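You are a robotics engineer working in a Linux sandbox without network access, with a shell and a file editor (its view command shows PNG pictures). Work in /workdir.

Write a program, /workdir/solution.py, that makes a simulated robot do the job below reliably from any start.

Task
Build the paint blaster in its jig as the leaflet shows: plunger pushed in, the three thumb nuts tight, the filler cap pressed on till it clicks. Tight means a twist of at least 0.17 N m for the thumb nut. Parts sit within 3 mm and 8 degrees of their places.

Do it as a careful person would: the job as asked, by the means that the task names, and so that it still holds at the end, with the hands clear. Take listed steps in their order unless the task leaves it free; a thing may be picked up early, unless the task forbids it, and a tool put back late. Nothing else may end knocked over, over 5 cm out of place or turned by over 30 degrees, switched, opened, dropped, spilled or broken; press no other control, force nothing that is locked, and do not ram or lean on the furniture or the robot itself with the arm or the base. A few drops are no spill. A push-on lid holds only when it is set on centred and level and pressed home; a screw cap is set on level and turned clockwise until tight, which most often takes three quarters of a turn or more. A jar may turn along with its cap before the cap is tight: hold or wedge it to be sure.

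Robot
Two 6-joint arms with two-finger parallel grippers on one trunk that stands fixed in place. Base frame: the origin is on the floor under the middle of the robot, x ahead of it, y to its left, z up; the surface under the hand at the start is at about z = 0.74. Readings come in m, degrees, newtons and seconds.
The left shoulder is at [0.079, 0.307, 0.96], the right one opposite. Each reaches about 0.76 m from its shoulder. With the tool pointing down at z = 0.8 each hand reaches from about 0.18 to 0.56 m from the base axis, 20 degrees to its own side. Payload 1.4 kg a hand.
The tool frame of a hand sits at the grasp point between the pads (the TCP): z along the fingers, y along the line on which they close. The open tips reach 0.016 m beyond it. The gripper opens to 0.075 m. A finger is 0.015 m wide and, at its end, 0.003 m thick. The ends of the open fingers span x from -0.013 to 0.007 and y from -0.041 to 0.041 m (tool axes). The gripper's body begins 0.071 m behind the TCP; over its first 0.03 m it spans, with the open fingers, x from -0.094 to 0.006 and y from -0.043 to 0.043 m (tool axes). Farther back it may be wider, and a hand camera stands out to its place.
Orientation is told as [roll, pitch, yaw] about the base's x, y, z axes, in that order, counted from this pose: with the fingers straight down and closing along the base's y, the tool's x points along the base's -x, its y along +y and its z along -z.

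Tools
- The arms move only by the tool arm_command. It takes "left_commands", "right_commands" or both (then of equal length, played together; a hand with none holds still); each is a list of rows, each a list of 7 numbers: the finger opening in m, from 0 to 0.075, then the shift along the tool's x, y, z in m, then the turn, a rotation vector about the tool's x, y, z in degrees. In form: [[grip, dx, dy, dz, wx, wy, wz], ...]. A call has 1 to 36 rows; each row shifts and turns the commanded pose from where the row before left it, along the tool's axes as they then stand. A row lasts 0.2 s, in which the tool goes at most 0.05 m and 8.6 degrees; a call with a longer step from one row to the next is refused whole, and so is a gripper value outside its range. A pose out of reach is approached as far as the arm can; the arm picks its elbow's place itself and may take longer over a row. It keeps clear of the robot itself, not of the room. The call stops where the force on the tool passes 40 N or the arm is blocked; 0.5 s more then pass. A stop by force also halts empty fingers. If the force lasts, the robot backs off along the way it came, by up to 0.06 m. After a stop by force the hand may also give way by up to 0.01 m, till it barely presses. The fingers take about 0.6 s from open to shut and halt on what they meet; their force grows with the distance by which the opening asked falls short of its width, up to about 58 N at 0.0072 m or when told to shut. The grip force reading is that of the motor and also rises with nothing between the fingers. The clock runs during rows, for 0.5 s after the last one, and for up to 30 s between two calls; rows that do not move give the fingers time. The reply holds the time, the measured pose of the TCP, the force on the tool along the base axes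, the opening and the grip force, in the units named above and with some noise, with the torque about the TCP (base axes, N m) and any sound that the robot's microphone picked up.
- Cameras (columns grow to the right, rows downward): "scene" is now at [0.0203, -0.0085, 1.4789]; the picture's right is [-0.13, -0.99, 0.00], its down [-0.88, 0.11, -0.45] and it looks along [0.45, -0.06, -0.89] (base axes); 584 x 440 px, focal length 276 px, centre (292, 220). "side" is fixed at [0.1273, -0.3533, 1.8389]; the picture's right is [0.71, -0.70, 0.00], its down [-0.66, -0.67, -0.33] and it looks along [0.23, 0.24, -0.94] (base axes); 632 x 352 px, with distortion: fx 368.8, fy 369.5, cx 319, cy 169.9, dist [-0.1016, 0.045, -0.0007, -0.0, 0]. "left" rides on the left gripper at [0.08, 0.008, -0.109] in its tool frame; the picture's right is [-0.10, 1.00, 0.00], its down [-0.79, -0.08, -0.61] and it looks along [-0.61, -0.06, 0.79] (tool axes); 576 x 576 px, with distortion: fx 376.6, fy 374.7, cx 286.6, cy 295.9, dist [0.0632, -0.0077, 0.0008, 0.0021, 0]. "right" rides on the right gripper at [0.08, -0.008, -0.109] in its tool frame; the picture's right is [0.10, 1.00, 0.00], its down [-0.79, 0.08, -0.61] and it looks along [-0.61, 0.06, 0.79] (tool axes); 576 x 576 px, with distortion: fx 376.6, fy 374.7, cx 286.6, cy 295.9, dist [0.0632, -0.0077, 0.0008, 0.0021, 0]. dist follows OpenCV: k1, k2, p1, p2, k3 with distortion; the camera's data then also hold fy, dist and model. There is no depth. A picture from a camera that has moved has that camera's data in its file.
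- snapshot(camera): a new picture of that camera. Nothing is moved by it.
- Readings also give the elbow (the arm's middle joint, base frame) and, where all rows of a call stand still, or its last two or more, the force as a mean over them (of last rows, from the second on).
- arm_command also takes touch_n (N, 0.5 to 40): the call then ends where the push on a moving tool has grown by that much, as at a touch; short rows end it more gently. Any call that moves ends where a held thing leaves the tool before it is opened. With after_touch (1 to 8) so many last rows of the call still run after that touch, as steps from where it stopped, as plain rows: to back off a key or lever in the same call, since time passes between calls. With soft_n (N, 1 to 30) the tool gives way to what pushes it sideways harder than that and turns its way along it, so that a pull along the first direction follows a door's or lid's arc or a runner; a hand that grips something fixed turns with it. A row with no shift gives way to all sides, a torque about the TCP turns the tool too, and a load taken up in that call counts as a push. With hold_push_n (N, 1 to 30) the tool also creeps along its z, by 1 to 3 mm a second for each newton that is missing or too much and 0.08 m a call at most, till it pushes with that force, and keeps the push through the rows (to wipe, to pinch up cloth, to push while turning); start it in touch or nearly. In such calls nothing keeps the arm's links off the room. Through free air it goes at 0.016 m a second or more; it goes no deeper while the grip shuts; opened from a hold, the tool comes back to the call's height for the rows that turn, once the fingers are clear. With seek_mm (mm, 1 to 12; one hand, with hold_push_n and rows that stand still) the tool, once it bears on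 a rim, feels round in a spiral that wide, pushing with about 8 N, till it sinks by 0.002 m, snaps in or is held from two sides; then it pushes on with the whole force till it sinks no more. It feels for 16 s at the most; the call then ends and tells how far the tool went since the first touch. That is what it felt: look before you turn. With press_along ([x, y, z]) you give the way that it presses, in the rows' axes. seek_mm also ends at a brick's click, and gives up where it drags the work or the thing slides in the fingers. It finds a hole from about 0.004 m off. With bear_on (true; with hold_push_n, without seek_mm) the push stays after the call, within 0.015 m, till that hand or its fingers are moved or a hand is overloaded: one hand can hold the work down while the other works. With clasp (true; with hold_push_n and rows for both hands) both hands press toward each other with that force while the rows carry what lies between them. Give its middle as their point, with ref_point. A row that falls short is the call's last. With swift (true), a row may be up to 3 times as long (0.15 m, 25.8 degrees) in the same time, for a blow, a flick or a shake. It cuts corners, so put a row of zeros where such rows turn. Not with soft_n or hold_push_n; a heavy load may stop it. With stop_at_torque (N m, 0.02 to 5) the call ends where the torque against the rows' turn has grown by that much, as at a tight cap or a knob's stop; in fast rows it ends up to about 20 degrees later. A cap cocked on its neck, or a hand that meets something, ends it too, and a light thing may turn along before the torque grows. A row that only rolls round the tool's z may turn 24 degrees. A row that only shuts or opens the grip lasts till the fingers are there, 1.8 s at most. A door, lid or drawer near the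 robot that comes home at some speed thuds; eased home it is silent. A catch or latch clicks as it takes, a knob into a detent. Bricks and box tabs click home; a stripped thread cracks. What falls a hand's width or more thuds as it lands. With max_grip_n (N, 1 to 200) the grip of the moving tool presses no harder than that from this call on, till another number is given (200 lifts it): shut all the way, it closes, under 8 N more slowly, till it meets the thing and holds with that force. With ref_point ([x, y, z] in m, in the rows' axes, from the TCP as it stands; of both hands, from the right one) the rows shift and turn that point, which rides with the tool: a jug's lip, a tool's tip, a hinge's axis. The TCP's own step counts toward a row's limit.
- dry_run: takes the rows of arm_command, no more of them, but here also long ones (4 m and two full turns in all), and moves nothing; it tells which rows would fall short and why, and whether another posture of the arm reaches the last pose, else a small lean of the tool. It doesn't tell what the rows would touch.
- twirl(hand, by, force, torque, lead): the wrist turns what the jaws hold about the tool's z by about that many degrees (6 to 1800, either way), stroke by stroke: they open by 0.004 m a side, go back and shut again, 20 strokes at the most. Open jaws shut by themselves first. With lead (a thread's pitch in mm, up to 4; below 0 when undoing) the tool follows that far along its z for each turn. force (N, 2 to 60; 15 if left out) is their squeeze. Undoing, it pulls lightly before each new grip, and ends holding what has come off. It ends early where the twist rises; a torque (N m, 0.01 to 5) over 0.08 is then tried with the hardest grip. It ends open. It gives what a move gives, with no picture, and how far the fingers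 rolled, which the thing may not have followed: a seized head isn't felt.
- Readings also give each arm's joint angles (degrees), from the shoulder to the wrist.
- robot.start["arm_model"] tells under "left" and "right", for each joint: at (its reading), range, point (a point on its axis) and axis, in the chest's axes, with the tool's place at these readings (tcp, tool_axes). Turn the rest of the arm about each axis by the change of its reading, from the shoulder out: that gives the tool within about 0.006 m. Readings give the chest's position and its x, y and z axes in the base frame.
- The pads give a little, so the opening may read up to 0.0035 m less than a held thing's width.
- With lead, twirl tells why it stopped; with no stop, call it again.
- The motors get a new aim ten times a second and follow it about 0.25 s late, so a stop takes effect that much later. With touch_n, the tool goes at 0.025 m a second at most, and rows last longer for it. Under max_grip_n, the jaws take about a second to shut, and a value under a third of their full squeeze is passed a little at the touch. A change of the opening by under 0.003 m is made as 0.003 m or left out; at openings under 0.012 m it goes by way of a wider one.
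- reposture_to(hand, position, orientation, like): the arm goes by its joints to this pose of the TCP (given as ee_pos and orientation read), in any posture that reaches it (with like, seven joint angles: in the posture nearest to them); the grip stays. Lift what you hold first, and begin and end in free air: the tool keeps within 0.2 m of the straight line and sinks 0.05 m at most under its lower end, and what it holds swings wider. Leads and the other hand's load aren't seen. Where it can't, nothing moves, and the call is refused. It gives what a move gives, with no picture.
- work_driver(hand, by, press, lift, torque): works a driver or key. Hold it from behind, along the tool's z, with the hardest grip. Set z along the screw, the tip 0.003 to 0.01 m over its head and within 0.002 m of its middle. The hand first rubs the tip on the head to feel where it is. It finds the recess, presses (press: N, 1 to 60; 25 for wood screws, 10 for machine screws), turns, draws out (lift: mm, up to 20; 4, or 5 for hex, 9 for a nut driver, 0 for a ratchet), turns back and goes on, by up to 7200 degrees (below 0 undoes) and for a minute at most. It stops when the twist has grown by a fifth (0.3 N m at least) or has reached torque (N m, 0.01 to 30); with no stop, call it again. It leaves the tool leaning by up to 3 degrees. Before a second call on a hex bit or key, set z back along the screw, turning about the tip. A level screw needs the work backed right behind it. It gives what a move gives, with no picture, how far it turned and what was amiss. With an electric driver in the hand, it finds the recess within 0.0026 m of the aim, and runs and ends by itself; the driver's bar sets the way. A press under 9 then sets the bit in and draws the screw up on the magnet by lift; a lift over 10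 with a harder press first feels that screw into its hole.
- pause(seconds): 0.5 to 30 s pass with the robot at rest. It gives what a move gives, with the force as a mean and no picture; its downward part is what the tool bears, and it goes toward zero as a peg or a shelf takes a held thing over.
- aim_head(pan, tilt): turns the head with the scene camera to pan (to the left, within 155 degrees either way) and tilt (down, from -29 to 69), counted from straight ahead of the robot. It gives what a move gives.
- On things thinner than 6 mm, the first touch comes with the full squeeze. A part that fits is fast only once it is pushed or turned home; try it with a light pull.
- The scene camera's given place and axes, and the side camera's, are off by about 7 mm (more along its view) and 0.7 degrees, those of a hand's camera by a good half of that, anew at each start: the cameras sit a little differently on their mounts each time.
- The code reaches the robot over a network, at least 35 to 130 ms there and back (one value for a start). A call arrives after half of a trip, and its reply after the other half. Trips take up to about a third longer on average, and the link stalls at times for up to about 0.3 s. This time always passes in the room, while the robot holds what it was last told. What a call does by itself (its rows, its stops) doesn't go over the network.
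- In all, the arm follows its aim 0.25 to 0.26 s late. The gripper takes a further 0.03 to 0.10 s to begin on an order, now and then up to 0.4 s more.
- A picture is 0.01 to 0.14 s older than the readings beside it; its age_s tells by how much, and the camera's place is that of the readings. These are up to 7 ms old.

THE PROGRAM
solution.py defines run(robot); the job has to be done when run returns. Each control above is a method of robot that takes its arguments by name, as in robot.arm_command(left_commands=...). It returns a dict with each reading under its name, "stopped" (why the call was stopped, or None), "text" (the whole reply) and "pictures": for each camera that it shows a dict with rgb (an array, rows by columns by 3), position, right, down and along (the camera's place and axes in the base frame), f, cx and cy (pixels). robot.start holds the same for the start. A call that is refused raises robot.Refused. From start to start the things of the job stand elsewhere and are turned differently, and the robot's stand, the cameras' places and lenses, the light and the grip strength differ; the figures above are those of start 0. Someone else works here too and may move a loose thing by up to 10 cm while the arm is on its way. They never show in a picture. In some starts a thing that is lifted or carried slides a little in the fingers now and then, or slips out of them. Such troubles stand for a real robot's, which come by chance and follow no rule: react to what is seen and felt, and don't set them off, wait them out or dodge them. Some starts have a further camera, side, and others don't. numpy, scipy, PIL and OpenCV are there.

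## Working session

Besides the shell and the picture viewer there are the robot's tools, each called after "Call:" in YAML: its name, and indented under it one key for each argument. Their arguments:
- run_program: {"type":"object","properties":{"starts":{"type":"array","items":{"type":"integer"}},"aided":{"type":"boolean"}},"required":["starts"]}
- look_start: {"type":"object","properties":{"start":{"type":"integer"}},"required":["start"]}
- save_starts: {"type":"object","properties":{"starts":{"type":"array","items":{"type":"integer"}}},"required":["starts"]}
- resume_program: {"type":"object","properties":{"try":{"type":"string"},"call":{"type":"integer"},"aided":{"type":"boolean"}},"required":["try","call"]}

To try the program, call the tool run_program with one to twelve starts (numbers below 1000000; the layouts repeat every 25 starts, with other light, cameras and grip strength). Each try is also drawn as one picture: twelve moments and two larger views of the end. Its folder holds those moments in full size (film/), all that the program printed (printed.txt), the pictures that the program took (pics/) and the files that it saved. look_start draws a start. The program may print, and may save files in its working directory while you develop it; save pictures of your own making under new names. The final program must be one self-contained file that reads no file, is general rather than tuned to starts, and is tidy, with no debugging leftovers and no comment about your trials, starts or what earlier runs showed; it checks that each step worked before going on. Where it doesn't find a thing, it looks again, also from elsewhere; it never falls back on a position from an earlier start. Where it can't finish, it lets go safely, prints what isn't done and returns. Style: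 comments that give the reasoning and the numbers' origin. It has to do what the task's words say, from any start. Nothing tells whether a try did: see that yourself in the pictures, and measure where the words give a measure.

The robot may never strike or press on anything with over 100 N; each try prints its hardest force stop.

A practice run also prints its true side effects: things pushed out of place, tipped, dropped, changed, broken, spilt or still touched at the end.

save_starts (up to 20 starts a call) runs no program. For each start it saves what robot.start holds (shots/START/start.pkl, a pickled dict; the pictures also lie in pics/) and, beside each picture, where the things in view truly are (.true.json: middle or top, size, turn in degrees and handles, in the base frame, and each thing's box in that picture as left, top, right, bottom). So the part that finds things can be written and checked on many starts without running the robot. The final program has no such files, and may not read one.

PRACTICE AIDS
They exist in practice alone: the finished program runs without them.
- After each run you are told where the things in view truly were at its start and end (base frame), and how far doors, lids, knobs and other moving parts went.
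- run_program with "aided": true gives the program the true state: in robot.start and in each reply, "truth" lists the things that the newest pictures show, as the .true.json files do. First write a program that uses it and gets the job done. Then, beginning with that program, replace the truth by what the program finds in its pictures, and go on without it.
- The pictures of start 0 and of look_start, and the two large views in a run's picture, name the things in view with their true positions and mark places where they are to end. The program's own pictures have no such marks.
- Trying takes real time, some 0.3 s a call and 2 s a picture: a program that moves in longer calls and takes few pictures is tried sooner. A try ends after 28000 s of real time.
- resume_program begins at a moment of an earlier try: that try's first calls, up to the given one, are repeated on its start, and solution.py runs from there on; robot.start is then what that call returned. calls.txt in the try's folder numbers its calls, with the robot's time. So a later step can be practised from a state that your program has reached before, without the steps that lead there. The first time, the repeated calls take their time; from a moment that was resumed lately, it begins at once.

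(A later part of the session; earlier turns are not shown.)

```bash
cd /workdir; ls; wc -l src/*; ls runs 2>/dev/null | tail -20
```

```text
bak
dev
pics
runs
shots
solution.py
src
start0
tmp
   143 src/a_geom.py
   431 src/b_vision.py
   178 src/c_models.py
   240 src/d_arm.py
   236 src/e_bench.py
   205 src/f_find.py
   220 src/g_plan.py
   431 src/h_handle.py
    90 src/i_job.py
  2174 total
027_start123
027_start129
027_start136
028_start130
028_start131
028_start132
028_start133
028_start134
028_start135
028_start137
028_start138
028_start144
029_start139
029_start140
029_start141
029_start142
029_start143
029_start160
029_start163
029_start169
```

```bash
cd /workdir; cat src/d_arm.py src/e_bench.py
```

```text
# ---------------------------------------------------------------------------------------------
# The arms. Link lengths and joint ranges are those of robot.start['arm_model']; both arms are
# alike once the joints are counted the same way round.
# ---------------------------------------------------------------------------------------------
UPPER, FORE, BEND = 264.0, 252.24, 13.76      # the elbow is straight when it reads BEND degrees
FLIP = pose(np.diag([-1.0, 1.0, -1.0]))       # the tool's axes when the fingers point straight down
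WRIST_TO_TOOL = shift(-44, 0, -166.3) @ FLIP
# The joints keep 5 degrees off their stops, and the elbow 22 off the straight, where it loses control.
LOWEST, HIGHEST = np.array([(-110, -83, 36, -83, -83, -113), (110, 113, 170, 83, 83, 113)], float)
GRACE = np.array([4, 4, 10, 4, 4, 4])         # how far beyond these a joint is ever sent
WIDE = 75.0         # the widest opening
CRUISE = TABLE + 72     # the studs end 52 above the table; hand and load travel 20 higher
# What the readings don't know: joint offsets (degrees), the place of the arm's foot (mm), the
# camera's seat (mm, radians) and the play in the gears (degrees), which is new after every move.
ERROR_SPREAD = np.r_[[3.0] * 6, [12.0] * 3, spread_of(4.5, 0.45), [0.16] * 6]
# Measured by pressing on the board: the joints' stiffness in N m a radian, and their friction in degrees.
STIFFNESS = np.array([80, 80, 80, 10, 10, 10])
FRICTION = (0.3, 0.48, 0.25, 0.35, 0.28, 0.28)
OFFSETS, FOOT, SEAT, PLAY = slice(0, 6), slice(6, 9), slice(9, 15), slice(15, 21)


    """This attempt came to nothing, but another may do better."""


class Replan(Again):
    """The part is there, but doesn't lie as the plan had it."""


def forward(q):
    """The tool's pose, seen from the arm's foot, for six joint angles in degrees."""
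    return (turn(Z, q[0]) @ shift(20) @ turn(Y, q[1]) @ shift(z=UPPER) @ turn(Y, q[2] - 90) @ shift(245, 0, 60)
            @ turn(Y, q[3] - 90) @ shift(z=-74) @ turn(X, q[4]) @ turn(Z, q[5]) @ WRIST_TO_TOOL)


def inverse(T):
    """The joint angles for one pose or many, elbow up. Out of reach, the elbow comes out bent backward."""
    x, y, z = np.moveaxis(T @ inv(WRIST_TO_TOOL), (-2, -1), (0, 1))[:3]
    swing = np.arctan2(y[3], x[3])
    x, y = x * np.cos(swing) + y * np.sin(swing), y * np.cos(swing) - x * np.sin(swing)
    pitch = np.arctan2(x[2], z[2])
    out, up = x[3] + 74 * np.sin(pitch) - 20, z[3] + 74 * np.cos(pitch)
    c = (out ** 2 + up ** 2 - UPPER ** 2 - FORE ** 2) / (2 * UPPER * FORE)
    elbow = np.arccos(np.clip(c, -1, 1)) + np.minimum(1 - c, 0)
    lean = np.arctan2(out, up) - np.arctan2(FORE * np.sin(elbow), UPPER + FORE * np.cos(elbow))
    q = np.stack([swing, lean, elbow, pitch - lean - elbow, -np.arcsin(y[2]), np.arctan2(y[0], y[1])], -1)
    return np.degrees(q) + (0, 0, BEND, 180 - BEND, 0, 0)


def eased(poses, mm, degrees):
    """Poses along a path, at most that far apart, which start and end slowly."""
    steps = np.array([untwist(inv(A) @ B) for A, B in zip(poses, poses[1:])])
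    length = np.maximum(np.linalg.norm(steps[:, :3], axis=1) / mm,
                        np.degrees(np.linalg.norm(steps[:, 3:], axis=1)) / degrees) + 1e-6
    rows = np.arange(np.ceil(length.sum() + min(length.sum(), 2)))
    speed = np.minimum(np.minimum(rows, rows[::-1]) + 1, 2.5)
    at = np.interp(np.cumsum(speed) / speed.sum() * length.sum(), np.r_[0, np.cumsum(length)], np.arange(len(poses)))
    index = np.minimum(at.astype(int), len(steps) - 1)
    return [poses[i] @ twist(steps[i] * (s - i)) for i, s in zip(index, at)]


def slopes_of(predict, errors):
    back, probes = inv(predict(errors)), np.diag(ERROR_SPREAD * 1e-4)
    return np.array([untwist(back @ predict(errors + e)) for e in probes]).T / probes.diagonal()


def tool_at(p, yaw, lean=0.0, roll=0.0):
    """The tool at p with its camera behind it as seen along yaw, and the fingers leaning forward."""
    return flat(*p, yaw) @ turn(Y, -lean) @ turn(X, roll) @ FLIP


class Arm:
    """One arm with its camera. It takes and gives true poses in the world, and learns its own errors."""

    def __init__(self, robot, name):
        self.robot, self.name = robot, name
        self.side = 1 if name == 'left' else -1
        self.foot = np.array(robot.start['chest position']) * 1000 + (60, 300 * self.side, 0)
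        self.errors, self.doubt = np.zeros(len(ERROR_SPREAD)), np.diag(ERROR_SPREAD ** 2)
        # Each joint's sag and friction in degrees, and their covariance.
        self.lag = np.c_[np.zeros(6), FRICTION]
        self.lag_doubt = np.tile(np.diag([0.3, 0.1]) ** 2, (6, 1, 1))
        self.opening, self.heard = WIDE, ''
        # The part in the fingers, the grasp on it, and its pose in the tool frame.
        self.load = self.grasp = self.held = None
        self.take(robot.start)
        self.aim = self.read
        self.told_seat = inv(self.read) @ Picture(robot.start['pictures'][name]).told

    def take(self, reply):
        turned = Rotation.from_euler('xyz', reply[self.name + '_orientation'], degrees=True).as_matrix()
        self.read = pose(turned, np.array(reply[self.name + '_ee_pos']) * 1000) @ FLIP
        self.width = reply[self.name + '_gripper_width'] * 1000
        self.force, self.moment = (np.array(reply[self.name + key]) for key in ('_force', '_moment'))
        self.heard += str(reply.get('heard') or '')

    def placed(self, read, errors):
        q = inverse(shift(*-self.foot) @ read) + errors[OFFSETS] + errors[PLAY]
        return shift(*self.foot + errors[FOOT]) @ forward(q)

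    @property
    def tool(self):
        return self.placed(self.read, self.errors)

    @property
    def holding(self):
        return self.load is not None and self.width > self.grasp.width - 6

    def seat(self, errors=None):
        """The camera's pose in the tool frame."""
        return self.told_seat @ twist((self.errors if errors is None else errors)[SEAT])

    def joints(self, T):
        """What the joints read when the tool truly is at T."""
        return inverse(shift(*-self.foot - self.errors[FOOT]) @ T) - self.errors[OFFSETS] - self.errors[PLAY]

    def slack(self, T):
        """Degrees that the joints have to spare at T; below zero it is out of reach."""
        q = self.joints(T)
        return np.minimum(q - LOWEST, HIGHEST - q).min(-1)

    def camera(self, errors):
        return self.placed(self.read, errors) @ self.seat(errors)

    def bearing(self, p):
        return np.degrees(np.arctan2(p[1] - self.foot[1], p[0] - self.foot[0]))

    def facing(self, swing, out, z, lean=0.0):
        """The tool that far out from the foot, with its wrist straight."""
        return tool_at(apply(flat(*self.foot[:2], z, swing), (out, 0, 0)), swing, lean)

    def spread(self, predict):
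        """The standard deviations of a pose that `predict` tells from the errors."""
        H = slopes_of(predict, self.errors)
        return np.sqrt((H @ self.doubt @ H.T).diagonal())

    def learn(self, predict, seen, cover):
        """Iterated Kalman step: such a pose was seen, with that covariance."""
        x = self.errors
        for _ in range(3):
            H = slopes_of(predict, x)
            gain = self.doubt @ H.T @ np.linalg.inv(H @ self.doubt @ H.T + cover)
            x = self.errors + gain @ (untwist(inv(predict(x)) @ seen) + H @ (x - self.errors))
        self.errors, self.doubt = x, self.doubt - gain @ H @ self.doubt

    def touched(self, z):
        """Learns from the finger tips resting lightly on that level."""
        tips = np.array([(x, y * self.width, 16) for x in (-11, 7) for y in (-0.5, 0.5)])
        tip = shift(*tips[apply(self.tool, tips)[:, 2].argmin()])
        # The tips are felt about half a mm before they are seen to touch.
        seen = shift(*(self.tool @ tip)[:2, 3], z + 0.5)
        say('touched', (self.tool @ tip)[2, 3] - z - 0.5)  # dev
        self.learn(lambda e: shift(*(self.placed(self.read, e) @ tip)[:3, 3]), seen, np.diag([1e4, 1e4, 0.3 ** 2, 1, 1, 1]))

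    def loosen(self, share):
        """After a move, that share of the play is unknown again."""
        keep = np.ones(len(self.errors))
        keep[PLAY] = np.sqrt(1 - share)
        self.errors = self.errors * keep
        self.doubt = self.doubt * np.outer(keep, keep) + np.diag((1 - keep ** 2) * ERROR_SPREAD ** 2)

    def send(self, aims, **options):
        """Commands these (joint angles, opening) pairs, one a row."""
        aims = [(shift(*self.foot) @ forward(np.clip(q, LOWEST - GRACE, HIGHEST + GRACE)), opening) for q, opening in aims]
        while aims:
            rows = []
            while aims and len(rows) < 36:
                # A step beyond the robot's limits of 50 mm and 8.6 degrees (thrice that if swift) is split.
                step, self.opening = untwist(inv(self.aim) @ aims[0][0]), float(np.clip(aims[0][1], 0, WIDE))
                size = max(np.linalg.norm(step[:3]) / 49, np.degrees(np.linalg.norm(step[3:])) / 8.5)
                size /= 3 if options.get('swift') else 1
                step = step / np.ceil(size) if size > 1 else step
                self.aim = self.aim @ twist(step) if size > 1 else aims.pop(0)[0]
                rows.append([self.opening / 1000, *(step[:3] / 1000).tolist(), *np.degrees(step[3:]).tolist()])
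            reply = self.robot.arm_command(**{self.name + '_commands': rows}, **options)
            self.take(reply)
            if reply['stopped'] or 'out of reach' in reply['text']:
                # The robot has cut its commanded pose back, so the sag has to be learned anew.
                self.aim = self.read
                self.lag_doubt += np.diag([0.5, 0]) ** 2
                raise Again(reply['stopped'] or 'the robot found a pose out of reach')

    def drive(self, legs, mm, degrees):
        """For each row along the legs: the joint angles, the way that each joint turns, and the opening."""
        start, opening = self.tool, self.opening
        rows = [(self.joints(start), np.zeros(6), opening)]
        for leg in legs:
            if np.isscalar(leg):
                # The arm follows a quarter of a second late: a row lets it arrive before the fingers move.
                opening = leg
                rows += [rows[-1], (*rows[-1][:2], opening)]
                continue
            path = [start] + eased([start, *np.reshape(leg, (-1, 4, 4))], mm, degrees)
            angles, start = self.joints(np.array(path)), path[-1]
            steps = np.diff(angles, axis=0)
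            # A joint with under 0.04 degrees to go is better left alone.
            ways = np.sign(steps) * np.minimum(np.abs(steps).sum(0) / 0.04, 1) ** 2
            rows += [(q, way, opening) for q, way in zip(angles[1:], ways)]
        return map(np.array, zip(*rows[1:]))

    def move(self, *legs, mm=42.0, degrees=7.5, free=True, push=(0, 0, 0), **options):
        """Moves through the legs, each a pose, a list of poses or an opening, and comes to rest after each.

        Friction holds each joint some tenths of a degree behind its aim, so the aim leads by that
        much; at the end it goes to the middle of the dead band, lest the joint creep. What a move
        through free air still misses teaches the sag and the friction.
        """
        q, ways, openings = self.drive(legs, mm, degrees)
        sag, stick = self.lag[:, 0] + self.give(push, (0, 0, 10)), self.lag[:, 1]
        free = free and not np.any(push)
        aims = list(zip(q + sag + stick * ways, openings))
        length = np.abs(np.diff(np.vstack([self.joints(self.tool), q]), axis=0)).sum(0)
        self.send([*aims, aims[-1], aims[-1], (q[-1] + sag, openings[-1])], **options)
        note('move', self.name, length, ways[-1], q[-1], self.joints(self.tool), self.lag.copy(), free, mm)  # dev
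        if free:
            self.lag_doubt += np.diag([1, 0.03]) * min(0.02 + 0.005 * length.max(), 0.3) ** 2
            for j, miss in enumerate(q[-1] - self.joints(self.tool)):
                H, P = np.array([1, ways[-1, j]]), self.lag_doubt[j]
                if abs(H[1]) > 0.9:
                    gain = P @ H / (H @ P @ H + 0.15 ** 2)
                    self.lag[j] += gain * np.clip(miss, -0.8, 0.8)
                    self.lag_doubt[j] = P - np.outer(gain, H @ P)
            self.lag[:, 1] = np.maximum(self.lag[:, 1], 0.02)
        self.loosen(min(1.0, 0.3 + length.max() / 10))

    def give(self, force, point):
        """How far each joint's aim must lie beyond it for that force (N) at a point in the tool frame."""
        q = self.joints(self.tool)
        slopes = np.array([apply(forward(q + d), point) - apply(forward(q), point) for d in np.eye(6) * 1e-3])
        return np.degrees(np.degrees(slopes @ force) / STIFFNESS)

    def fingers(self, opening, **options):
        self.send([(inverse(shift(*-self.foot) @ self.aim), opening)] * 2, **options)

    def snapshot(self):
        pic = Picture(self.robot.snapshot(camera=self.name)['pictures'][self.name])
        # The camera's told place is the newest reading, and with more digits.
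        self.read = pic.told @ inv(self.told_seat)
        pic.cam = self.camera(self.errors)
        return pic
# ---------------------------------------------------------------------------------------------
# The bench: what stands where, how the hands get about, and how the jig calibrates them.
# ---------------------------------------------------------------------------------------------
class Failed(Exception):
    """A step that couldn't be done."""


class Part:
    """A part at the pose T. It lies flat on that level; with None, its height and tilt have to be seen, too."""

    def __init__(self, kind, T, level=TABLE):
        self.kind, self.level, self.score, self.seated = kind, level, 0.0, False
        self.put(T)

    def put(self, T):
        B = T @ inv(self.kind.lies)
        self.T = T if self.level is None else flat(*B[:2, 3], self.level, yaw_of(B)) @ self.kind.lies

    @property
    def merit(self):
        """A grey outline may also fit a piece of something else, as the barrel's does the plunger's rod."""
        return self.score - 0.12 * (self.kind.paint == 'metal')

    @property
    def body(self):
        return self.kind.shape, self.T

    @property
    def middle(self):
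        return apply(self.T, self.kind.shape.middle)


def clearance(body, others):
    """About the least distance in mm from a body to the others as it is lowered to its pose."""
    shape, T = body
    middle = apply(T, shape.middle)
    return min([other.room(apply(inv(B) @ T, shape.skin)) for other, B in others
                if np.linalg.norm((apply(B, other.middle) - middle)[:2]) < shape.radius + other.radius + MARGINS[-1]],
               default=MARGINS[-1])


def floor(P, bodies):
    """The height of what lies under each of the points."""
    roofs = [shape.roof_at(apply(inv(T), P))[:, MARGINS.index(0)] + T[2, 3] for shape, T in bodies]
    return np.maximum(np.max(roofs, axis=0), TABLE)


def lowest(bodies):
    return min(apply(T, shape.verts)[:, 2].min() for shape, T in bodies)


class Bench:
    def __init__(self, robot):
        self.robot = robot
        self.arms = [Arm(robot, 'left'), Arm(robot, 'right')]
        self.jig = self.leaflet = None
        self.landmark = JIG
        self.parts = []
        # What has come to nothing: how often each grasp missed, and the parts that had to be sought again.
        self.misses, self.doubted = collections.Counter(), []

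    def bodies(self, but=None):
        """All that is known to lie on the table."""
        return [(JIG, self.jig)] + [p.body for p in self.parts if p is not but]

    @property
    def stands(self):
        """What a loose part may have come to lie on."""
        return [(JIG, self.jig)] + [p.body for p in self.parts if p.seated or p.kind is REST]

    def on_rest(self, P):
        """Whether any of the points is over the plunger rest, or within 3 mm of it."""
        return any((np.abs(apply(inv(rest.T), P)[..., :2]) < REST.size[:2] / 2 + 3).all(-1).any()
                   for rest in self.loose(REST))

    def on_jig(self, kind, T):
        return np.mean(floor(apply(T, kind.shape.skin), [(JIG, self.jig)]) > TABLE + 1) > 0.1

    def level(self, kind, T):
        """The level that a loose part at T lies on; None if it may be propped on some edge."""
        if self.on_jig(kind, T):
            return None
        if kind is REST or not self.on_rest(apply(T, kind.shape.skin)):
            return TABLE
        return TABLE + REST_TOP * self.on_rest(apply(T, kind.shape.middle)) if kind.shape.radius < 20 else None

    def loose(self, kind):
        return [p for p in self.parts if p.kind is kind and not p.seated]

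    @property
    def furniture(self):
        return [PLATE, self.leaflet] if self.leaflet else [PLATE]

    def room(self, arm, T, opening, but=None):
        """The room round the hand at T. The leaflet and the robot's plate are known 9 mm less well than the parts."""
        hand = hand_shape(round(opening))
        read = shift(*arm.foot) @ forward(arm.joints(T))
        return min(clearance((hand, T), self.bodies(but)), clearance((hand, T), self.furniture) - 9,
                   clearance((hand, read), [KEEP_OUT]) - 2)

    def space(self, part, T):
        """The room round a part that lies on the table at T."""
        corners = apply(inv(self.jig) @ T, part.kind.shape.verts)[:, :2]
        return min(clearance((part.kind.shape, T), self.bodies(but=part) + [self.leaflet]),
                   (corners - TOP[0]).min(), (TOP[1] - corners).min())

    def travel(self, arm, goal):
        """Up, across by the joints and down."""
        def carried(T):
            return [(hand_shape(round(arm.width)), T)] + ([(arm.load.kind.shape, T @ arm.held)] if arm.load else [])

        def raised(T):
            return shift(z=max(0.0, CRUISE - lowest(carried(T)))) @ T

        def across(*stops):
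            q = [arm.joints(T) for T in stops]
            q = np.vstack([np.linspace(a, b, int(np.abs(b - a).max() / 5) + 2) for a, b in zip(q, q[1:])])
            return [raised(arm.placed(shift(*arm.foot) @ forward(v), arm.errors)) for v in q]

        up, over = raised(arm.tool), raised(goal)
        # Where the leaflet or the robot's plate is in the way, the hand goes by way of mid-air.
        ways = [[up, over]] + [[up] + [arm.facing(arm.bearing(T[:3, 3]), out, 930) for T in (up, over)] + [over]
                               for out in (380, 300)]
        for stops in ways:
            path = across(*stops)
            room = [min(clearance(b, self.furniture + [KEEP_OUT]) for b in carried(T)) for T in path]
            if min(room) >= min(18, room[0], room[-1]):
                break
        arm.move(*[leg for leg, far in ((up, gap(arm.tool, up)[0] > 1), (path, True),
                                        (goal, gap(goal, over)[0] > 1)) if far])

    def park(self, arm):
        """Folded and swung outward, the arm is clear of the other one and of the head's view."""
        goal = arm.facing(45 * arm.side, 235, 980)
        if gap(arm.tool, goal)[0] > 40:
            self.travel(arm, goal)

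    def nearest(self, p):
        return self.arms[int(p[1] < 0)]

    def make_way(self, arm):
        self.park(self.arms[arm is self.arms[0]])

    def find_jig(self):
        """The shell is one of the large teal patches in the head's view."""
        for pan, tilt in ((None, None), (0, 55), (20, 60), (-20, 60)):
            if tilt:
                self.robot.aim_head(pan=pan, tilt=tilt)
            pic = Picture(self.robot.snapshot(camera='scene')['pictures']['scene'])
            fits = []
            for px in patches(hued(pic, 'teal', np.ones(pic.size[::-1], bool)))[:4]:
                # The muzzle points to the right, and the shell's middle of area is at (93, 20).
                T = flat(*pic.on_level(px.mean(0), TABLE + BOARD + 8)[0, :2], TABLE + BOARD, -90) @ shift(-93, -20)
                fits += search(pic, JIG, T, 45, np.arange(-15, 16, 3), count=2)
            best = max(fits, key=lambda f: f.score, default=None)
            if best and best.score > 0.28:
                self.jig = flat(*best.T[:2, 3], TABLE + BOARD, yaw_of(best.T))
                # The leaflet stands somewhere behind the jig and faces the robot.
                fits = search(pic, LEAFLET, self.jig @ flat(105, 275, -BOARD, 90), 240, np.arange(-30, 31, 2), count=6)
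                self.leaflet = LEAFLET, max(fits, key=lambda f: f.score).T
                return
        raise Failed('the jig is not in sight')

    def hand_in(self, arm, pic, pieces='fingers roots body'):
        return hand_shape(round(arm.width), pieces), pic.cam @ inv(arm.seat())

    def fix_camera(self, arm, pic):
        """Learns where the camera sits on the hand from the outline of the fingers."""
        shape, T = self.hand_in(arm, pic, 'fingers')
        spread = arm.spread(arm.seat)
        fit = Fit(pic, shape, T, 2 * spread + spread_of(0.3, 0.05), 24 if spread.max() > 1.5 else 3.5,
                  [self.hand_in(arm, pic, 'roots body')], pic.cam)
        if fit.score > 0.6:
            # The model of the fingers is good to some tenths of a mm, however often they are seen.
            cover = np.linalg.inv(fit.info + np.diag(spread_of(20, 3) ** -2.0)) * 4 + np.diag(spread_of(0.3, 0.05) ** 2)
            arm.learn(arm.seat, inv(fit.T) @ pic.cam, cover)
            pic.cam = arm.camera(arm.errors)
        return fit

    def look(self, arm):
        """A picture from the hand's camera, with its pose as well known as can be."""
        pic = arm.snapshot()
        if not arm.load and arm.width > 40:
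            self.fix_camera(arm, pic)
        pic.fixed = self.fix(arm, pic)
        pic.hand = self.hand_in(arm, pic)
        return pic

    def fix(self, arm, pic):
        """Learns from the jig where the camera truly is. Gives False if the jig doesn't show well."""
        others = [self.hand_in(arm, pic)]
        others += [p.body for p in self.parts if p.seated and (p.kind is not COVER or self.landmark is JIG)]
        if arm.load:
            others.append((arm.load.kind.shape, arm.tool @ arm.held))
        spread = arm.spread(arm.camera)
        reach = pic.f[0] * np.linalg.norm(spread[3:]) + pic.scale(self.jig[:3, 3]) * np.linalg.norm(spread[:3])
        spread = 2 * spread + spread_of(3, 0.7)

        def refined(T, reach):
            return Fit(pic, self.landmark, T, spread, reach, others, pic.cam, most=900)

        fit = refined(self.jig, min(6 + 1.5 * reach, 24))
        if fit.length < 300:
            return False
        if fit.score < 0.5:
            guesses = search(pic, self.landmark, self.jig, 70 if reach > 20 else 20, np.arange(-9, 10, 3), others, 3)
            fit = max([fit] + [refined(g.T, 16) for g in guesses], key=lambda f: f.score)
        if fit.score < 0.36:
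            return False
        cover = np.linalg.inv(fit.info + np.diag(spread_of(50, 8) ** -2.0)) * 4
        arm.learn(arm.camera, self.jig @ inv(fit.T) @ pic.cam, cover)
        pic.cam = arm.camera(arm.errors)
        return True

    def aloft(self, arm, T):
        """Whether the open hand can get to T and is clear of everything there."""
        return arm.slack(T) > 3 and lowest([(hand_shape(round(WIDE)), T)]) > CRUISE and self.room(arm, T, WIDE) >= 13

    def look_from(self, arm, T):
        self.make_way(arm)
        arm.opening = WIDE
        with contextlib.suppress(Again):
            self.travel(arm, T)
            return self.look(arm)
        return None

    def visit(self, arm, p, distance, angle=0, leans=(0, 15, 30, 45)):
        """A picture of p from that far and about that many degrees to the side; None if there's no such view."""
        for lean, more in itertools.product(leans, (0, -20, 20, -40, 40, -70, 70)):
            T = tool_at((0, 0, 0), arm.bearing(p) + angle + more, lean)
            # The fingers begin 33 degrees off the tool's axis; the free half's middle is at 18.
            eye = arm.seat()[:3, 3] + distance * apply(turn(Y, -18), Z)
            T = shift(*p - apply(T, eye)) @ T
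            if self.aloft(arm, T) and (pic := self.look_from(arm, T)):
                return pic
        return None
```

```bash
cd /workdir; cat src/f_find.py src/g_plan.py
```

```text
# ---------------------------------------------------------------------------------------------
# Finding the loose parts. Patches in the picture only suggest them: the table bears splashes of
# the same paints, so the outline has to fit as well, and in every picture that shows the place.
# ---------------------------------------------------------------------------------------------
def backdrop(bench, pic, astray):
    """Gives a function that masks the pixels in which nothing is known but table, wood or teal, as named.

    The jig counts only when something has gone astray.
    """
    px = np.stack(np.meshgrid(*[np.arange(2, n, 4) for n in pic.size]), -1)
    P = pic.on_level(px, TABLE)
    place = apply(inv(bench.jig), P)[:, :2]
    # Beyond 600 mm a pixel is too coarse for the small parts.
    near = ((place > TOP[0] - 25) & (place < TOP[1])).all(1) & (np.linalg.norm(P - pic.cam[:3, 3], axis=1) < 600)
    known = bench.stands + [pic.hand, *bench.furniture] + [p.body for p in bench.parts if p.score > 0.55 and not p.seated]
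    _, _, seen, who = cast([(shape, inv(pic.cam) @ T) for shape, T in known], pic.rays(px)[near])
    paint = np.full(len(P), -1)
    paint[near] = np.where((who != 0) | astray, seen, -1)
    paint = cv2.resize(paint.reshape(px.shape[:2]).astype(np.int16), pic.size.tolist(), interpolation=cv2.INTER_NEAREST)
    return lambda *names: cv2.erode(np.isin(paint, [PAINT_INDEX[n] for n in names]).astype(np.uint8), disc(9)) > 0


def suggestions(bench, pic, kinds, astray):
    """(kind, where the middle of its painted portion may be) for each patch of a fitting hue and size."""
    before = backdrop(bench, pic, astray)
    table = before('table')
    if table.sum() < 2000:
        return
    # On the table, grey parts show by their sharp edges alone; shadows are softer than 3.5% a pixel.
    tone = tones(pic.layer(0.9))
    sharp = np.hypot(*np.gradient(tone[..., 0])) > 0.035
    gaudy = np.linalg.norm(tone[..., 1:] - np.median(tone[table][:, 1:], axis=0), axis=2) > 0.25
    grey = sharp & before('table', 'wood') & (cv2.dilate(gaudy.astype(np.uint8), disc(7)) == 0)
    grey = (grey | (before('wood', 'teal') & ~gaudy)).astype(np.uint8)
    grey = patches(cv2.morphologyEx(cv2.morphologyEx(grey, cv2.MORPH_CLOSE, disc(11)), cv2.MORPH_OPEN, disc(5)))
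    for kind in kinds:
        for px in grey if kind.paint in ('white', 'metal', 'black') else patches(
                hued(pic, kind.paint, table) & before(*{'table', 'wood', 'teal'} - {kind.paint})):
            z = TABLE + REST_TOP + kind.patch[2]
            for _ in range(2):
                z = np.median(floor(pic.on_level(px, z), bench.stands)) + kind.patch[2]
            (x, y), sides, _ = cv2.minAreaRect(pic.on_level(px, z)[:, :2].astype(np.float32))
            if 0.6 * kind.size[0] < max(sides) < 1.35 * np.linalg.norm(kind.size) + 14 and min(sides) > 0.4 * kind.size[1]:
                yield kind, np.array([x, y, z])


def refit(bench, pic, part, reach=7.0):
    """The part fitted anew within `reach` mm of where it is believed to be.

    Even on a known level its height is left free, as the camera's own may be off by 2 mm.
    """
    spread = spread_of((6, 6, 3), (12, 5, 8)) if part.level is None else spread_of((6, 6, 2), (0.5, 0.5, 8))
    return Fit(pic, part.kind.shape, part.T, spread, reach * pic.scale(part.middle), [pic.hand] + bench.bodies(but=part),
               part.T @ shift(*part.kind.shape.middle), most=300)


def seek_out(bench, pic, kind, p):
    """The best fit of that kind of part with its painted portion near p."""
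    turns, fits = np.arange(0, kind.period or 1, 4 if kind is COVER else 7.5), []
    # Near the jig or the rest, it may also be propped up on them.
    around = p + kind.size[0] * 2 * np.array([(np.cos(a), np.sin(a), 0) for a in range(44)]) * np.linspace(0, 1, 44)[:, None]
    propped = floor(p[None], [(JIG, bench.jig)])[0] > TABLE + 1 or (kind is PLUNGER and bench.on_rest(around))
    for T, level in [(pose(kind.lies[:3, :3], p), True), (shift(*p + 2 * Z), False)][:1 + propped]:
        fits += search(pic, kind.shape, T @ shift(*-kind.patch), 7 + 0.12 * kind.size[0], turns, [pic.hand] + bench.stands,
                       4, kind.patch, level)
    return max(fits, key=lambda f: f.score, default=None)


def overlap(a, b):
    return (REST not in (a.kind, b.kind) or a.kind is b.kind) and min(clearance(a.body, [b.body]), clearance(b.body, [a.body])) < -2


def bore_sign(bench, pic, part):
    """1 if the picture shows a bore at the cylinder's +x end or a shut -x end, -1 if the reverse, else 0."""
    fit = refit(bench, pic, part, 5)
    sight = unit(apply(inv(fit.T), pic.cam[:3, 3]) - CYLINDER.shape.middle)
    end, a = np.sign(sight[0]), np.arange(12) * np.pi / 6
    P = apply(fit.T, [np.c_[np.full(12, 40 * end), r * np.cos(a), 14 + r * np.sin(a)] for r in (2.5, 9.5)])
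    px, hiding = pic.pixels(P), [(s, inv(pic.cam) @ T) for s, T in [pic.hand] + bench.bodies(but=part)]
    # An end shows well enough when it is seen at 25 degrees or more.
    if fit.score < 0.35 or abs(sight[0]) < 0.42 or not pic.inside(px).all():
        return 0
    if (cast(hiding, pic.rays(px))[0] < apply(inv(pic.cam), P)[..., 2].ravel()).any():
        return 0
    middle, rim = np.median(tones(sample(pic.layer(0.6), px))[..., 0], axis=1)
    say('bore', pic.call, round(fit.score, 2), round(sight[0], 2), round(pic.scale(part.middle), 2), round(rim - middle, 2))  # dev
    # The bore is at least a third darker than the face round it.
    return end if rim - middle > 0.22 else -end


def find_bore(bench, part, pics):
    """Turns the cylinder's pose so that +x is its open end, and takes more pictures if need be."""
    sign = sum(bore_sign(bench, pic, part) for pic in pics if pic.inside(pic.pixels(part.middle)))
    arm = bench.nearest(part.middle)
    for angle in (0, 180, 25, 205):
        angle = wrap(yaw_of(part.T) + angle - arm.bearing(part.middle))
        if abs(sign) < 2 and abs(angle) < 110 and (pic := bench.visit(arm, part.middle, 240, angle, (30, 45, 15, 0))):
            sign += bore_sign(bench, pic, part)
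    say('BORE', sign)  # dev
    part.T = part.T @ turn(Z, 180 * (sign < 0))


def weigh(bench, pics, part):
    """Gives the part a score from the five nearest views of it; they also tell its height and tilt, if need be."""
    views = [pic for pic in pics if pic.inside(pic.pixels(part.middle)) and 0.6 < pic.scale(part.middle) < 6]
    views = sorted(views, key=lambda pic: -pic.scale(part.middle))[:5]
    for reach in (9, 6, 5) if part.level is None else (5,):
        fits = [fit for fit in (refit(bench, pic, part, reach) for pic in views) if fit.clear > 0.7]
        if not fits:
            return
        if part.level is None:
            part.put(blend([fit for fit in fits if fit.score >= 0.7 * max(f.score for f in fits)], 1.5))
    # Near views count most. A little weight on zero favours what is seen more than once.
    weights = np.array([fit.length for fit in fits]) + 1
    part.score = weights @ [fit.score for fit in fits] / (weights.sum() + 0.1 * weights.max())
    # What was twice tried for in vain at one place is likely no part at all.
    vain = sum(d.kind is part.kind and np.linalg.norm(d.middle - part.middle) < 12 for d in bench.doubted)
    part.score *= 0.8 ** max(vain - 1, 0)


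def find_parts(bench, pics, wanted, least=0.28, lost=None):
    """Adds to the bench's parts the best-founded ones of the wanted kinds. Gives the kinds that are still missing."""
    tried, found = [], []
    hints = [(pic, *hint) for pic in pics for hint in suggestions(bench, pic, dict.fromkeys(wanted), bool(bench.doubted))]
    if lost:
        hints += [(pic, lost.kind, apply(lost.T, lost.kind.patch)) for pic in pics]
    for pic, kind, p in sorted(hints, key=lambda h: -h[0].scale(h[2])):
        known = any(f.kind.paint == kind.paint and f.score > 0.55 and f.kind.shape.depth_of(apply(inv(f.T), [p]))[0] > -6
                    for f in found + bench.parts)
        if known or sum(k is kind and np.linalg.norm(p - q) < 12 for k, q in tried) >= 3:
            continue
        tried.append((kind, p))
        fit = seek_out(bench, pic, kind, p)
        if fit and fit.score > 0.3 and fit.clear > 0.6:
            found.append(Part(kind, blend([fit]), bench.level(kind, fit.T)))
            weigh(bench, pics, found[-1])
    wanted = list(wanted)
    for part in sorted(found, key=lambda f: -f.merit):
        # Two things can't be in one place; the better-founded one stays.
        rivals = [p for p in bench.parts if overlap(part, p)]
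        if part.score > least and part.kind in wanted and all(not p.seated and p.merit < part.merit for p in rivals):
            bench.parts = [p for p in bench.parts if p not in rivals] + [part]
            wanted.remove(part.kind)
            if part.kind is CYLINDER:
                find_bore(bench, part, pics)
    bench.rivals = found  # dev
    say('FOUND', [(p.kind.name, p.middle.round().tolist(), round(p.score, 2), p in bench.parts) for p in found], 'MISSING', [k.name for k in wanted])  # dev
    return wanted


def coverage(bench, pic, cam):
    """How well a picture like that one, if taken from cam, shows a part on each 25 mm square of the table."""
    grid = np.stack(np.meshgrid(np.arange(TOP[0, 0], TOP[1, 0], 25), np.arange(TOP[0, 1], 340, 25), -BOARD), -1)
    P = apply(inv(cam) @ bench.jig, grid.reshape(-1, 3))
    hiding = [(shape, inv(cam) @ T) for shape, T in bench.furniture] + [(pic.hand[0], inv(pic.cam) @ pic.hand[1])]
    free = (P[:, 2] > 100) & pic.inside(pic.project(P)) & (cast(hiding, P / np.maximum(P[:, 2:], 1))[0] > P[:, 2])
    free = cv2.erode(free.reshape(grid.shape[:2]).astype(np.uint8), np.ones((3, 3))).ravel()
    # The small parts are plain from 300 mm, and doubtful from 520. No hand gets farther than 720 from its foot.
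    far = np.min([np.linalg.norm((apply(cam, P) - arm.foot)[:, :2], axis=1) for arm in bench.arms], axis=0)
    return free * np.interp(np.linalg.norm(P, axis=1), (300, 520), (1, 0)) * (far < 720)


def survey(bench, wanted, turned=0):
    """Looks over the whole table, with the hands turned a little as told. Gives the kinds that are still missing."""
    pics, views = [], []
    for arm in bench.arms:
        # Four views of the jig calibrate the arm.
        visits = (bench.visit(arm, apply(bench.jig, (105, 0, 0)), distance, angle + turned)
                  for distance, angle in ((400, 0), (280, 70), (280, -70), (260, 0)))
        pics += [pic for pic in visits if pic] or [bench.look(arm)]
        for swing, out, z, yaw, lean in itertools.product(range(-45, 76, 20), (240, 320, 400), (850, 930),
                                                          range(-90, 91, 45), (0, 20, 40)):
            T = tool_at(arm.facing(swing * arm.side, out, z)[:3, 3], swing * arm.side + yaw + turned, lean)
            if bench.aloft(arm, T):
                views.append((arm, T, coverage(bench, pics[-1], T @ arm.seat())))
    # Each further view is the one that adds most; a second sight of a square counts a fifth of the first.
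    seen, chosen = sum(coverage(bench, pic, pic.cam) for pic in pics), []
    for _ in range(14):
        chosen.append(min(views, key=lambda view: (0.2 ** (seen + view[2])).sum()))
        seen = seen + chosen[-1][2]
        views = [view for view in views if np.any(np.array(gap(view[1], chosen[-1][1])) > (90, 15))]
    chosen.sort(key=lambda view: (view[0].side, view[0].side * view[0].bearing(view[1][:3, 3])))
    pics += [pic for arm, T, _ in chosen if (pic := bench.look_from(arm, T))]
    # The rest comes first, since other things may lie on it.
    if not bench.loose(REST):
        find_parts(bench, pics, [REST], 0.45)
    return find_parts(bench, pics, wanted)


def locate(bench, kind, lost):
    """Finds one more part of that kind: round the place where the lost one was, if any, else anywhere."""
    if lost in bench.parts:
        bench.parts.remove(lost)
        bench.doubted.append(lost)
    if lost:
        pics, near = [], np.r_[lost.middle[:2], TABLE]
        for distance, angle in ((330, 0), (260, 60), (260, -60), (430, 20)):
            if pic := bench.visit(bench.nearest(near), near, distance, angle):
                pics.append(pic)
                if len(pics) > 1 and not find_parts(bench, pics, [kind], 0.42 if len(pics) < 4 else 0.34, lost):
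                    return
    for turned in (15, -15):
        if not survey(bench, [kind], turned):
            return
    raise Failed(f'the {kind.name} is nowhere to be seen')
# ---------------------------------------------------------------------------------------------
# Planning grasps. Pointing down, a hand reaches only 490 mm from its foot, and parts lie up to
# 700 away; so the fingers may lean about the line on which they close, which leaves the pads flat.
# ---------------------------------------------------------------------------------------------
LEANS = (0, 10, 20, 28, 35, 41, 46, -12, -24)      # beyond 46 degrees the camera meets the table
STROKE = 48.0       # the plunger is laid into the muzzle's notch with its tip 5 mm short of the cylinder
SWING = 60.0        # the hand swings this many degrees to either side as it turns a nut


class Grasp:
    """A way to hold a part: T is the tool's pose in the part's frame, pivot the middle between the pads."""

    def __init__(self, kind, grip, yaw, lean, along):
        x, y, _, self.width, tips, bear, _ = grip
        T = tool_at((0, 0, 0), 0, lean)
        pad = apply(T, [(u, 0, z) for z in np.arange(16, -9, -1.0)
                        for u in np.arange(6, np.interp(-z, (-16, 8), (-4.9, -26.7)), -1.0)])
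        bearing = pad[pad[:, 2] - pad[:, 2].min() < 2 * (bear - tips)]
        self.pivot = flat(x, y, tips, yaw) @ shift(along)
        self.T = self.pivot @ shift(-bearing[:, 0].mean(), 0, -pad[:, 2].min()) @ T
        self.cost = (lean / 32) ** 2 + abs(along) / 40 + 0.5 * kind.grips.index(grip) + 0.2 * (lean < 0)
        self.lean = lean  # dev

    def opening(self, spare):
        return min(self.width + spare, WIDE)


@functools.cache
def grasps_of(kind):
    """The grasps in which the open fingers touch no other piece of the part, nor the camera the table."""
    grasps = [Grasp(kind, grip, yaw, lean, along) for grip in kind.grips for lean in LEANS for along in grip[6]
              for yaw in (range(0, kind.period or 1, 20) if grip[2] is None else (grip[2] - 90, grip[2] + 90))]
    return [g for g in grasps if clearance((hand_shape(round(g.opening(6))), g.T), [(kind.shape, np.eye(4))]) >= 1
            and lowest([(hand_shape(0, 'body wrist'), g.T)]) > 10]


def alike(kind, T):
    """The poses in which a part fills the same space as at T."""
    return np.array([T @ turn(Z, a) for a in range(0, 360, kind.period or 15)])


def strain(arm, T):
    """A cost for working at each of the poses and 50 mm above it; infinite out of reach."""
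    slack = np.minimum(arm.slack(T), arm.slack(shift(z=50) @ T))
    return np.where(slack < 0, np.inf, 1.5 * np.maximum(0.0, 1 - slack / 14) ** 2)


class Hold:
    """An arm with a grasp on a part at T, and how much wider than the part the fingers may open there."""

    def __init__(self, arm, grasp, T, spare, cost=0.0):
        self.arm, self.grasp, self.T, self.spare, self.cost = arm, grasp, T, spare, cost


def stations(kind):
    """The poses that a part passes in the jig, seen from its seat."""
    if kind is PLUNGER:
        return np.array([shift(STROKE), np.eye(4)])
    if kind is NUT:
        return np.array([turn(Z, a) for a in np.linspace(SWING, -SWING, 5)])
    return np.eye(4)[None]


def holds(bench, part, T, seated=False, among=None):
    """The cheapest hold on the part at T for each pair of arm and grasp that has one."""
    kind, found = part.kind, {}
    path, turned = stations(kind) if seated else np.eye(4)[None], alike(kind, T)
    # In the jig the fingers only have to let go; on the table they need room for error.
    openings = [(0, 14 if kind is NUT else 4, 0)] if seated else [(0, 22, 4), (0.3, 14, 3), (0.7, 9, 1), (2.5, 6, 0)]
    for arm, grasp in among or [(a, g) for a in bench.arms for g in grasps_of(kind)]:
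        costs, best = strain(arm, turned[:, None] @ path @ grasp.T).max(1) + bench.misses[arm, grasp], np.inf
        for k in np.argsort(costs):
            for extra, spare, need in openings:
                if costs[k] + extra < best:
                    room = min(bench.room(arm, S, grasp.opening(spare), part) for S in turned[k] @ path @ grasp.T)
                    cost = costs[k] + extra + max(0, 3 - room) / 4
                    if room >= need and cost < best:
                        # An awkward grasp matters more in the jig than on the table.
                        best, found[arm, grasp] = cost, Hold(arm, grasp, turned[k], spare, cost + seated * grasp.cost / 2)
    return found


def free_spots(bench, part):
    """Places on the table with room round them."""
    spots = apply(bench.jig, [(x, y, -BOARD) for x in range(-400, 621, 20) for y in range(-130, 231, 20)])
    room = np.min([-shape.depth_of(apply(inv(T), spots + (0, 0, 4)))
                   for shape, T in bench.bodies(but=part) + [bench.leaflet]], axis=0)
    return spots[room > 0.4 * part.kind.shape.radius + 26]


def staging(bench, part, takings, seatings):
    """The cheapest way to lay the part down where it can be taken for its seat: (cost, taking, laying)."""
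    def various(holds):
        """The cheapest of each arm, lean and direction."""
        ranked = sorted(holds, key=lambda h: -h.cost - h.grasp.cost)
        best = {(h.arm, *np.round(h.grasp.T[:3, :3], 2).flat): h for h in ranked}
        return sorted(best.values(), key=lambda h: h.cost + h.grasp.cost)[:40]

    kind, firsts, ends = part.kind, various(takings.values()), various(seatings.values())
    if not firsts:
        return np.inf, None, None
    # The arm that seats the part may also take it in another way and turn it once more.
    if ends[0].arm is not firsts[0].arm:
        ends += various([Hold(ends[0].arm, g, None, 0, ends[0].cost + ends[0].grasp.cost + 1.5) for g in grasps_of(kind)])
    spots = np.array([shift(*spot) for spot in free_spots(bench, part)]).reshape(-1, 1, 4, 4)
    places = spots @ np.array([turn(Z, a) for a in range(0, 360, 20)]) @ shift(*-kind.shape.middle[:2]) @ kind.lies
    lay = np.dstack([strain(h.arm, places @ inv(part.T) @ h.T @ h.grasp.T) + h.cost + h.grasp.cost / 2 for h in firsts])
    retake = np.dstack([strain(h.arm, places @ h.grasp.T) + h.cost + h.grasp.cost for h in ends])
    retake = retake if kind.period else retake.min(1, keepdims=True).repeat(places.shape[1], 1)
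    # Short ways are best, and the hand is cramped within 300 mm of the robot's middle.
    way = np.linalg.norm(spots[..., :3, 3] - part.middle, axis=-1) / 1500 + np.maximum(300 - spots[..., 0, 3], 0) / 100
    costs, best = way + lay.min(2) + retake.min(2), (np.inf, None, None)
    for k in zip(*np.unravel_index(np.argsort(costs, None)[:1500], costs.shape)):
        if costs[k] >= best[0] - 0.1:
            break
        first, end = firsts[lay[k].argmin()], ends[retake[k].argmin()]
        laid = places[k] @ inv(part.T) @ first.T
        if (bench.space(part, places[k]) >= 13
                and bench.room(first.arm, laid @ first.grasp.T, first.grasp.opening(14), part) >= 4):
            for then in holds(bench, part, places[k], among=[(end.arm, end.grasp)]).values():
                if costs[k] + then.cost / 2 < best[0]:
                    best = costs[k] + then.cost / 2, first, Hold(first.arm, first.grasp, laid, 14)
    return best


def plan(bench, part, seatings):
    """(cost, taking, setting down): straight to the part's seat, or first to a handier place on the table."""
    takings = holds(bench, part, part.T)
    best = min([(takings[key].cost + end.cost + end.grasp.cost, takings[key], end)
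                for key, end in seatings.items() if key in takings], key=lambda p: p[0], default=(np.inf, None, None))
    # Laying a part down and taking it again is as much trouble as a lean of 40 degrees.
    if best[0] > min(h.cost + h.grasp.cost for h in seatings.values()) + 1.6:
        cost, first, end = staging(bench, part, takings, seatings)
        if cost + 1.5 < best[0]:
            return cost + 1.5, first, end
    return best


# ---------------------------------------------------------------------------------------------
# A part that no hand can take is first slid over the table: pinched askew, or pulled with the
# tips of the shut fingers, which reach about 50 mm farther than any grasp.
# ---------------------------------------------------------------------------------------------
def handiness(bench, part, T):
    """About how many degrees the joints have to spare in the handiest grasp; steep ones count most."""
    grasps = grasps_of(part.kind)
    tools, costs = alike(part.kind, T)[:, None] @ np.array([g.T for g in grasps]), np.array([g.cost for g in grasps])
    cramped = max(300 - apply(T, part.kind.shape.middle)[0], 0) / 4
    return max((np.minimum(arm.slack(tools), 15) - 6 * costs).max() for arm in bench.arms) - cramped


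def feasible(bench, part, tools, openings, costs):
    """The cheapest few (arm, tool pose, opening) with which a hand comes down clear of everything."""
    costs = np.array([costs + strain(arm, tools) for arm in bench.arms])
    found = []
    for a, k in zip(*np.unravel_index(np.argsort(costs, None)[:3000], costs.shape)):
        if costs[a, k] == np.inf or len(found) == 12:
            break
        hand = hand_shape(round(openings[k])), tools[k]
        if (clearance(hand, [part.body]) >= 2 and lowest([hand]) > TABLE + 1
                and bench.room(bench.arms[a], tools[k], openings[k], part) >= 3):
            found.append((bench.arms[a], tools[k], openings[k]))
    return found


def pinches(bench, part):
    """Grasps turned about the vertical, and tilted about the pads' width with the lower finger kept up."""
    found = []
    for grasp in grasps_of(part.kind):
        for skew in (0, 20, -20, 40, -40) if part.kind.period else (0,):
            opening = min((grasp.width + 12 * abs(np.sin(np.radians(skew)))) / np.cos(np.radians(skew)) + 14, WIDE)
            for tilt in (0, 12, -12):
                G = grasp.pivot @ turn(Z, skew) @ turn(X, tilt) @ inv(grasp.pivot) @ grasp.T
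                G = shift(z=max(2 - lowest([(hand_shape(round(opening), 'fingers'), G)]), 0)) @ G
                found += [(T @ G, opening, grasp.cost + abs(skew) / 30 + abs(tilt) / 12) for T in alike(part.kind, part.T)]
    return feasible(bench, part, *map(np.array, zip(*found)))


def hooks(bench, part, way):
    """The shut fingers just behind an edge that lets them push the part that way."""
    steps = np.arange(-part.kind.shape.radius - 5, part.kind.shape.radius + 5, 4)
    grid = part.middle + [(x, y, 0) for x in steps for y in steps]
    edge = floor(grid + 6 * way, bench.bodies())
    grid[:, 2] = np.maximum(floor(grid, bench.bodies()) + 2.5, edge - 7)
    grid = grid[(edge > grid[:, 2] + 4) & (edge > floor(grid + 6 * way, bench.bodies(but=part)))]
    # A push far from the middle mostly turns the part.
    aside = np.abs((grid - part.middle) @ np.cross(Z, way)) / 8
    tools, costs = [], []
    for yaw, lean, roll in itertools.product(range(-180, 180, 30), (0, 20, 35, 46), (0, 20, -20, 35, -35, 45, -45, 54, -54)):
        T = tool_at((0, 0, 0), yaw, lean, roll)
        V = apply(T, hand_shape(0).verts)
        tip = V[V[:, 2] < V[:, 2].min() + 0.5].mean(0)
        if lowest([(hand_shape(0, 'body wrist'), T)]) > tip[2] + 6:
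            for behind in (4, 9, 15):
                tools += [shift(*p) @ T for p in grid - behind * way - tip]
                costs += list(aside + behind / 10 + (np.degrees(np.arccos(-T[2, 2])) / 35) ** 2)
    return feasible(bench, part, np.array(tools), np.zeros(len(tools)), np.array(costs)) if tools else []


def plan_nudge(bench, part):
    """(arm, tool pose, opening, the motions that the part goes through) for the most helpful nudge."""
    def motions(heading, far, angle):
        way = apply(turn(Z, heading), X)
        return [shift(*part.middle + share * far * way) @ turn(Z, share * angle) @ shift(*-part.middle)
                for share in np.linspace(0, 1, 6)[1:]]

    def gain(move):
        return handiness(bench, part, motions(*move)[-1] @ part.T) - move[1] / 50 - abs(move[2]) / 40 - now

    pinched, need, now = pinches(bench, part), min(9, bench.space(part, part.T)), handiness(bench, part, part.T)
    hooked = functools.cache(lambda heading: hooks(bench, part, apply(turn(Z, heading), X)))
    moves = [(heading, far, angle) for heading in range(0, 360, 30) for far in (0, 30, 60, 100) if far or not heading
             for angle in ((0, 25, -25, 50, -50) if pinched and part.kind.period else (0,)) if far or angle]
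    for move in sorted(moves, key=gain, reverse=True):
        path = motions(*move)
        if all(bench.space(part, M @ part.T) >= need for M in path):
            for arm, T, opening in pinched or hooked(move[0]):
                if all(strain(arm, M @ T) < np.inf and bench.room(arm, M @ T, opening, part) >= 3 for M in path):
                    say('nudge', part.kind.name, move, gain(move), opening)  # dev
                    return arm, T, opening, path
    raise Again(f'the {part.kind.name} is out of reach')
```

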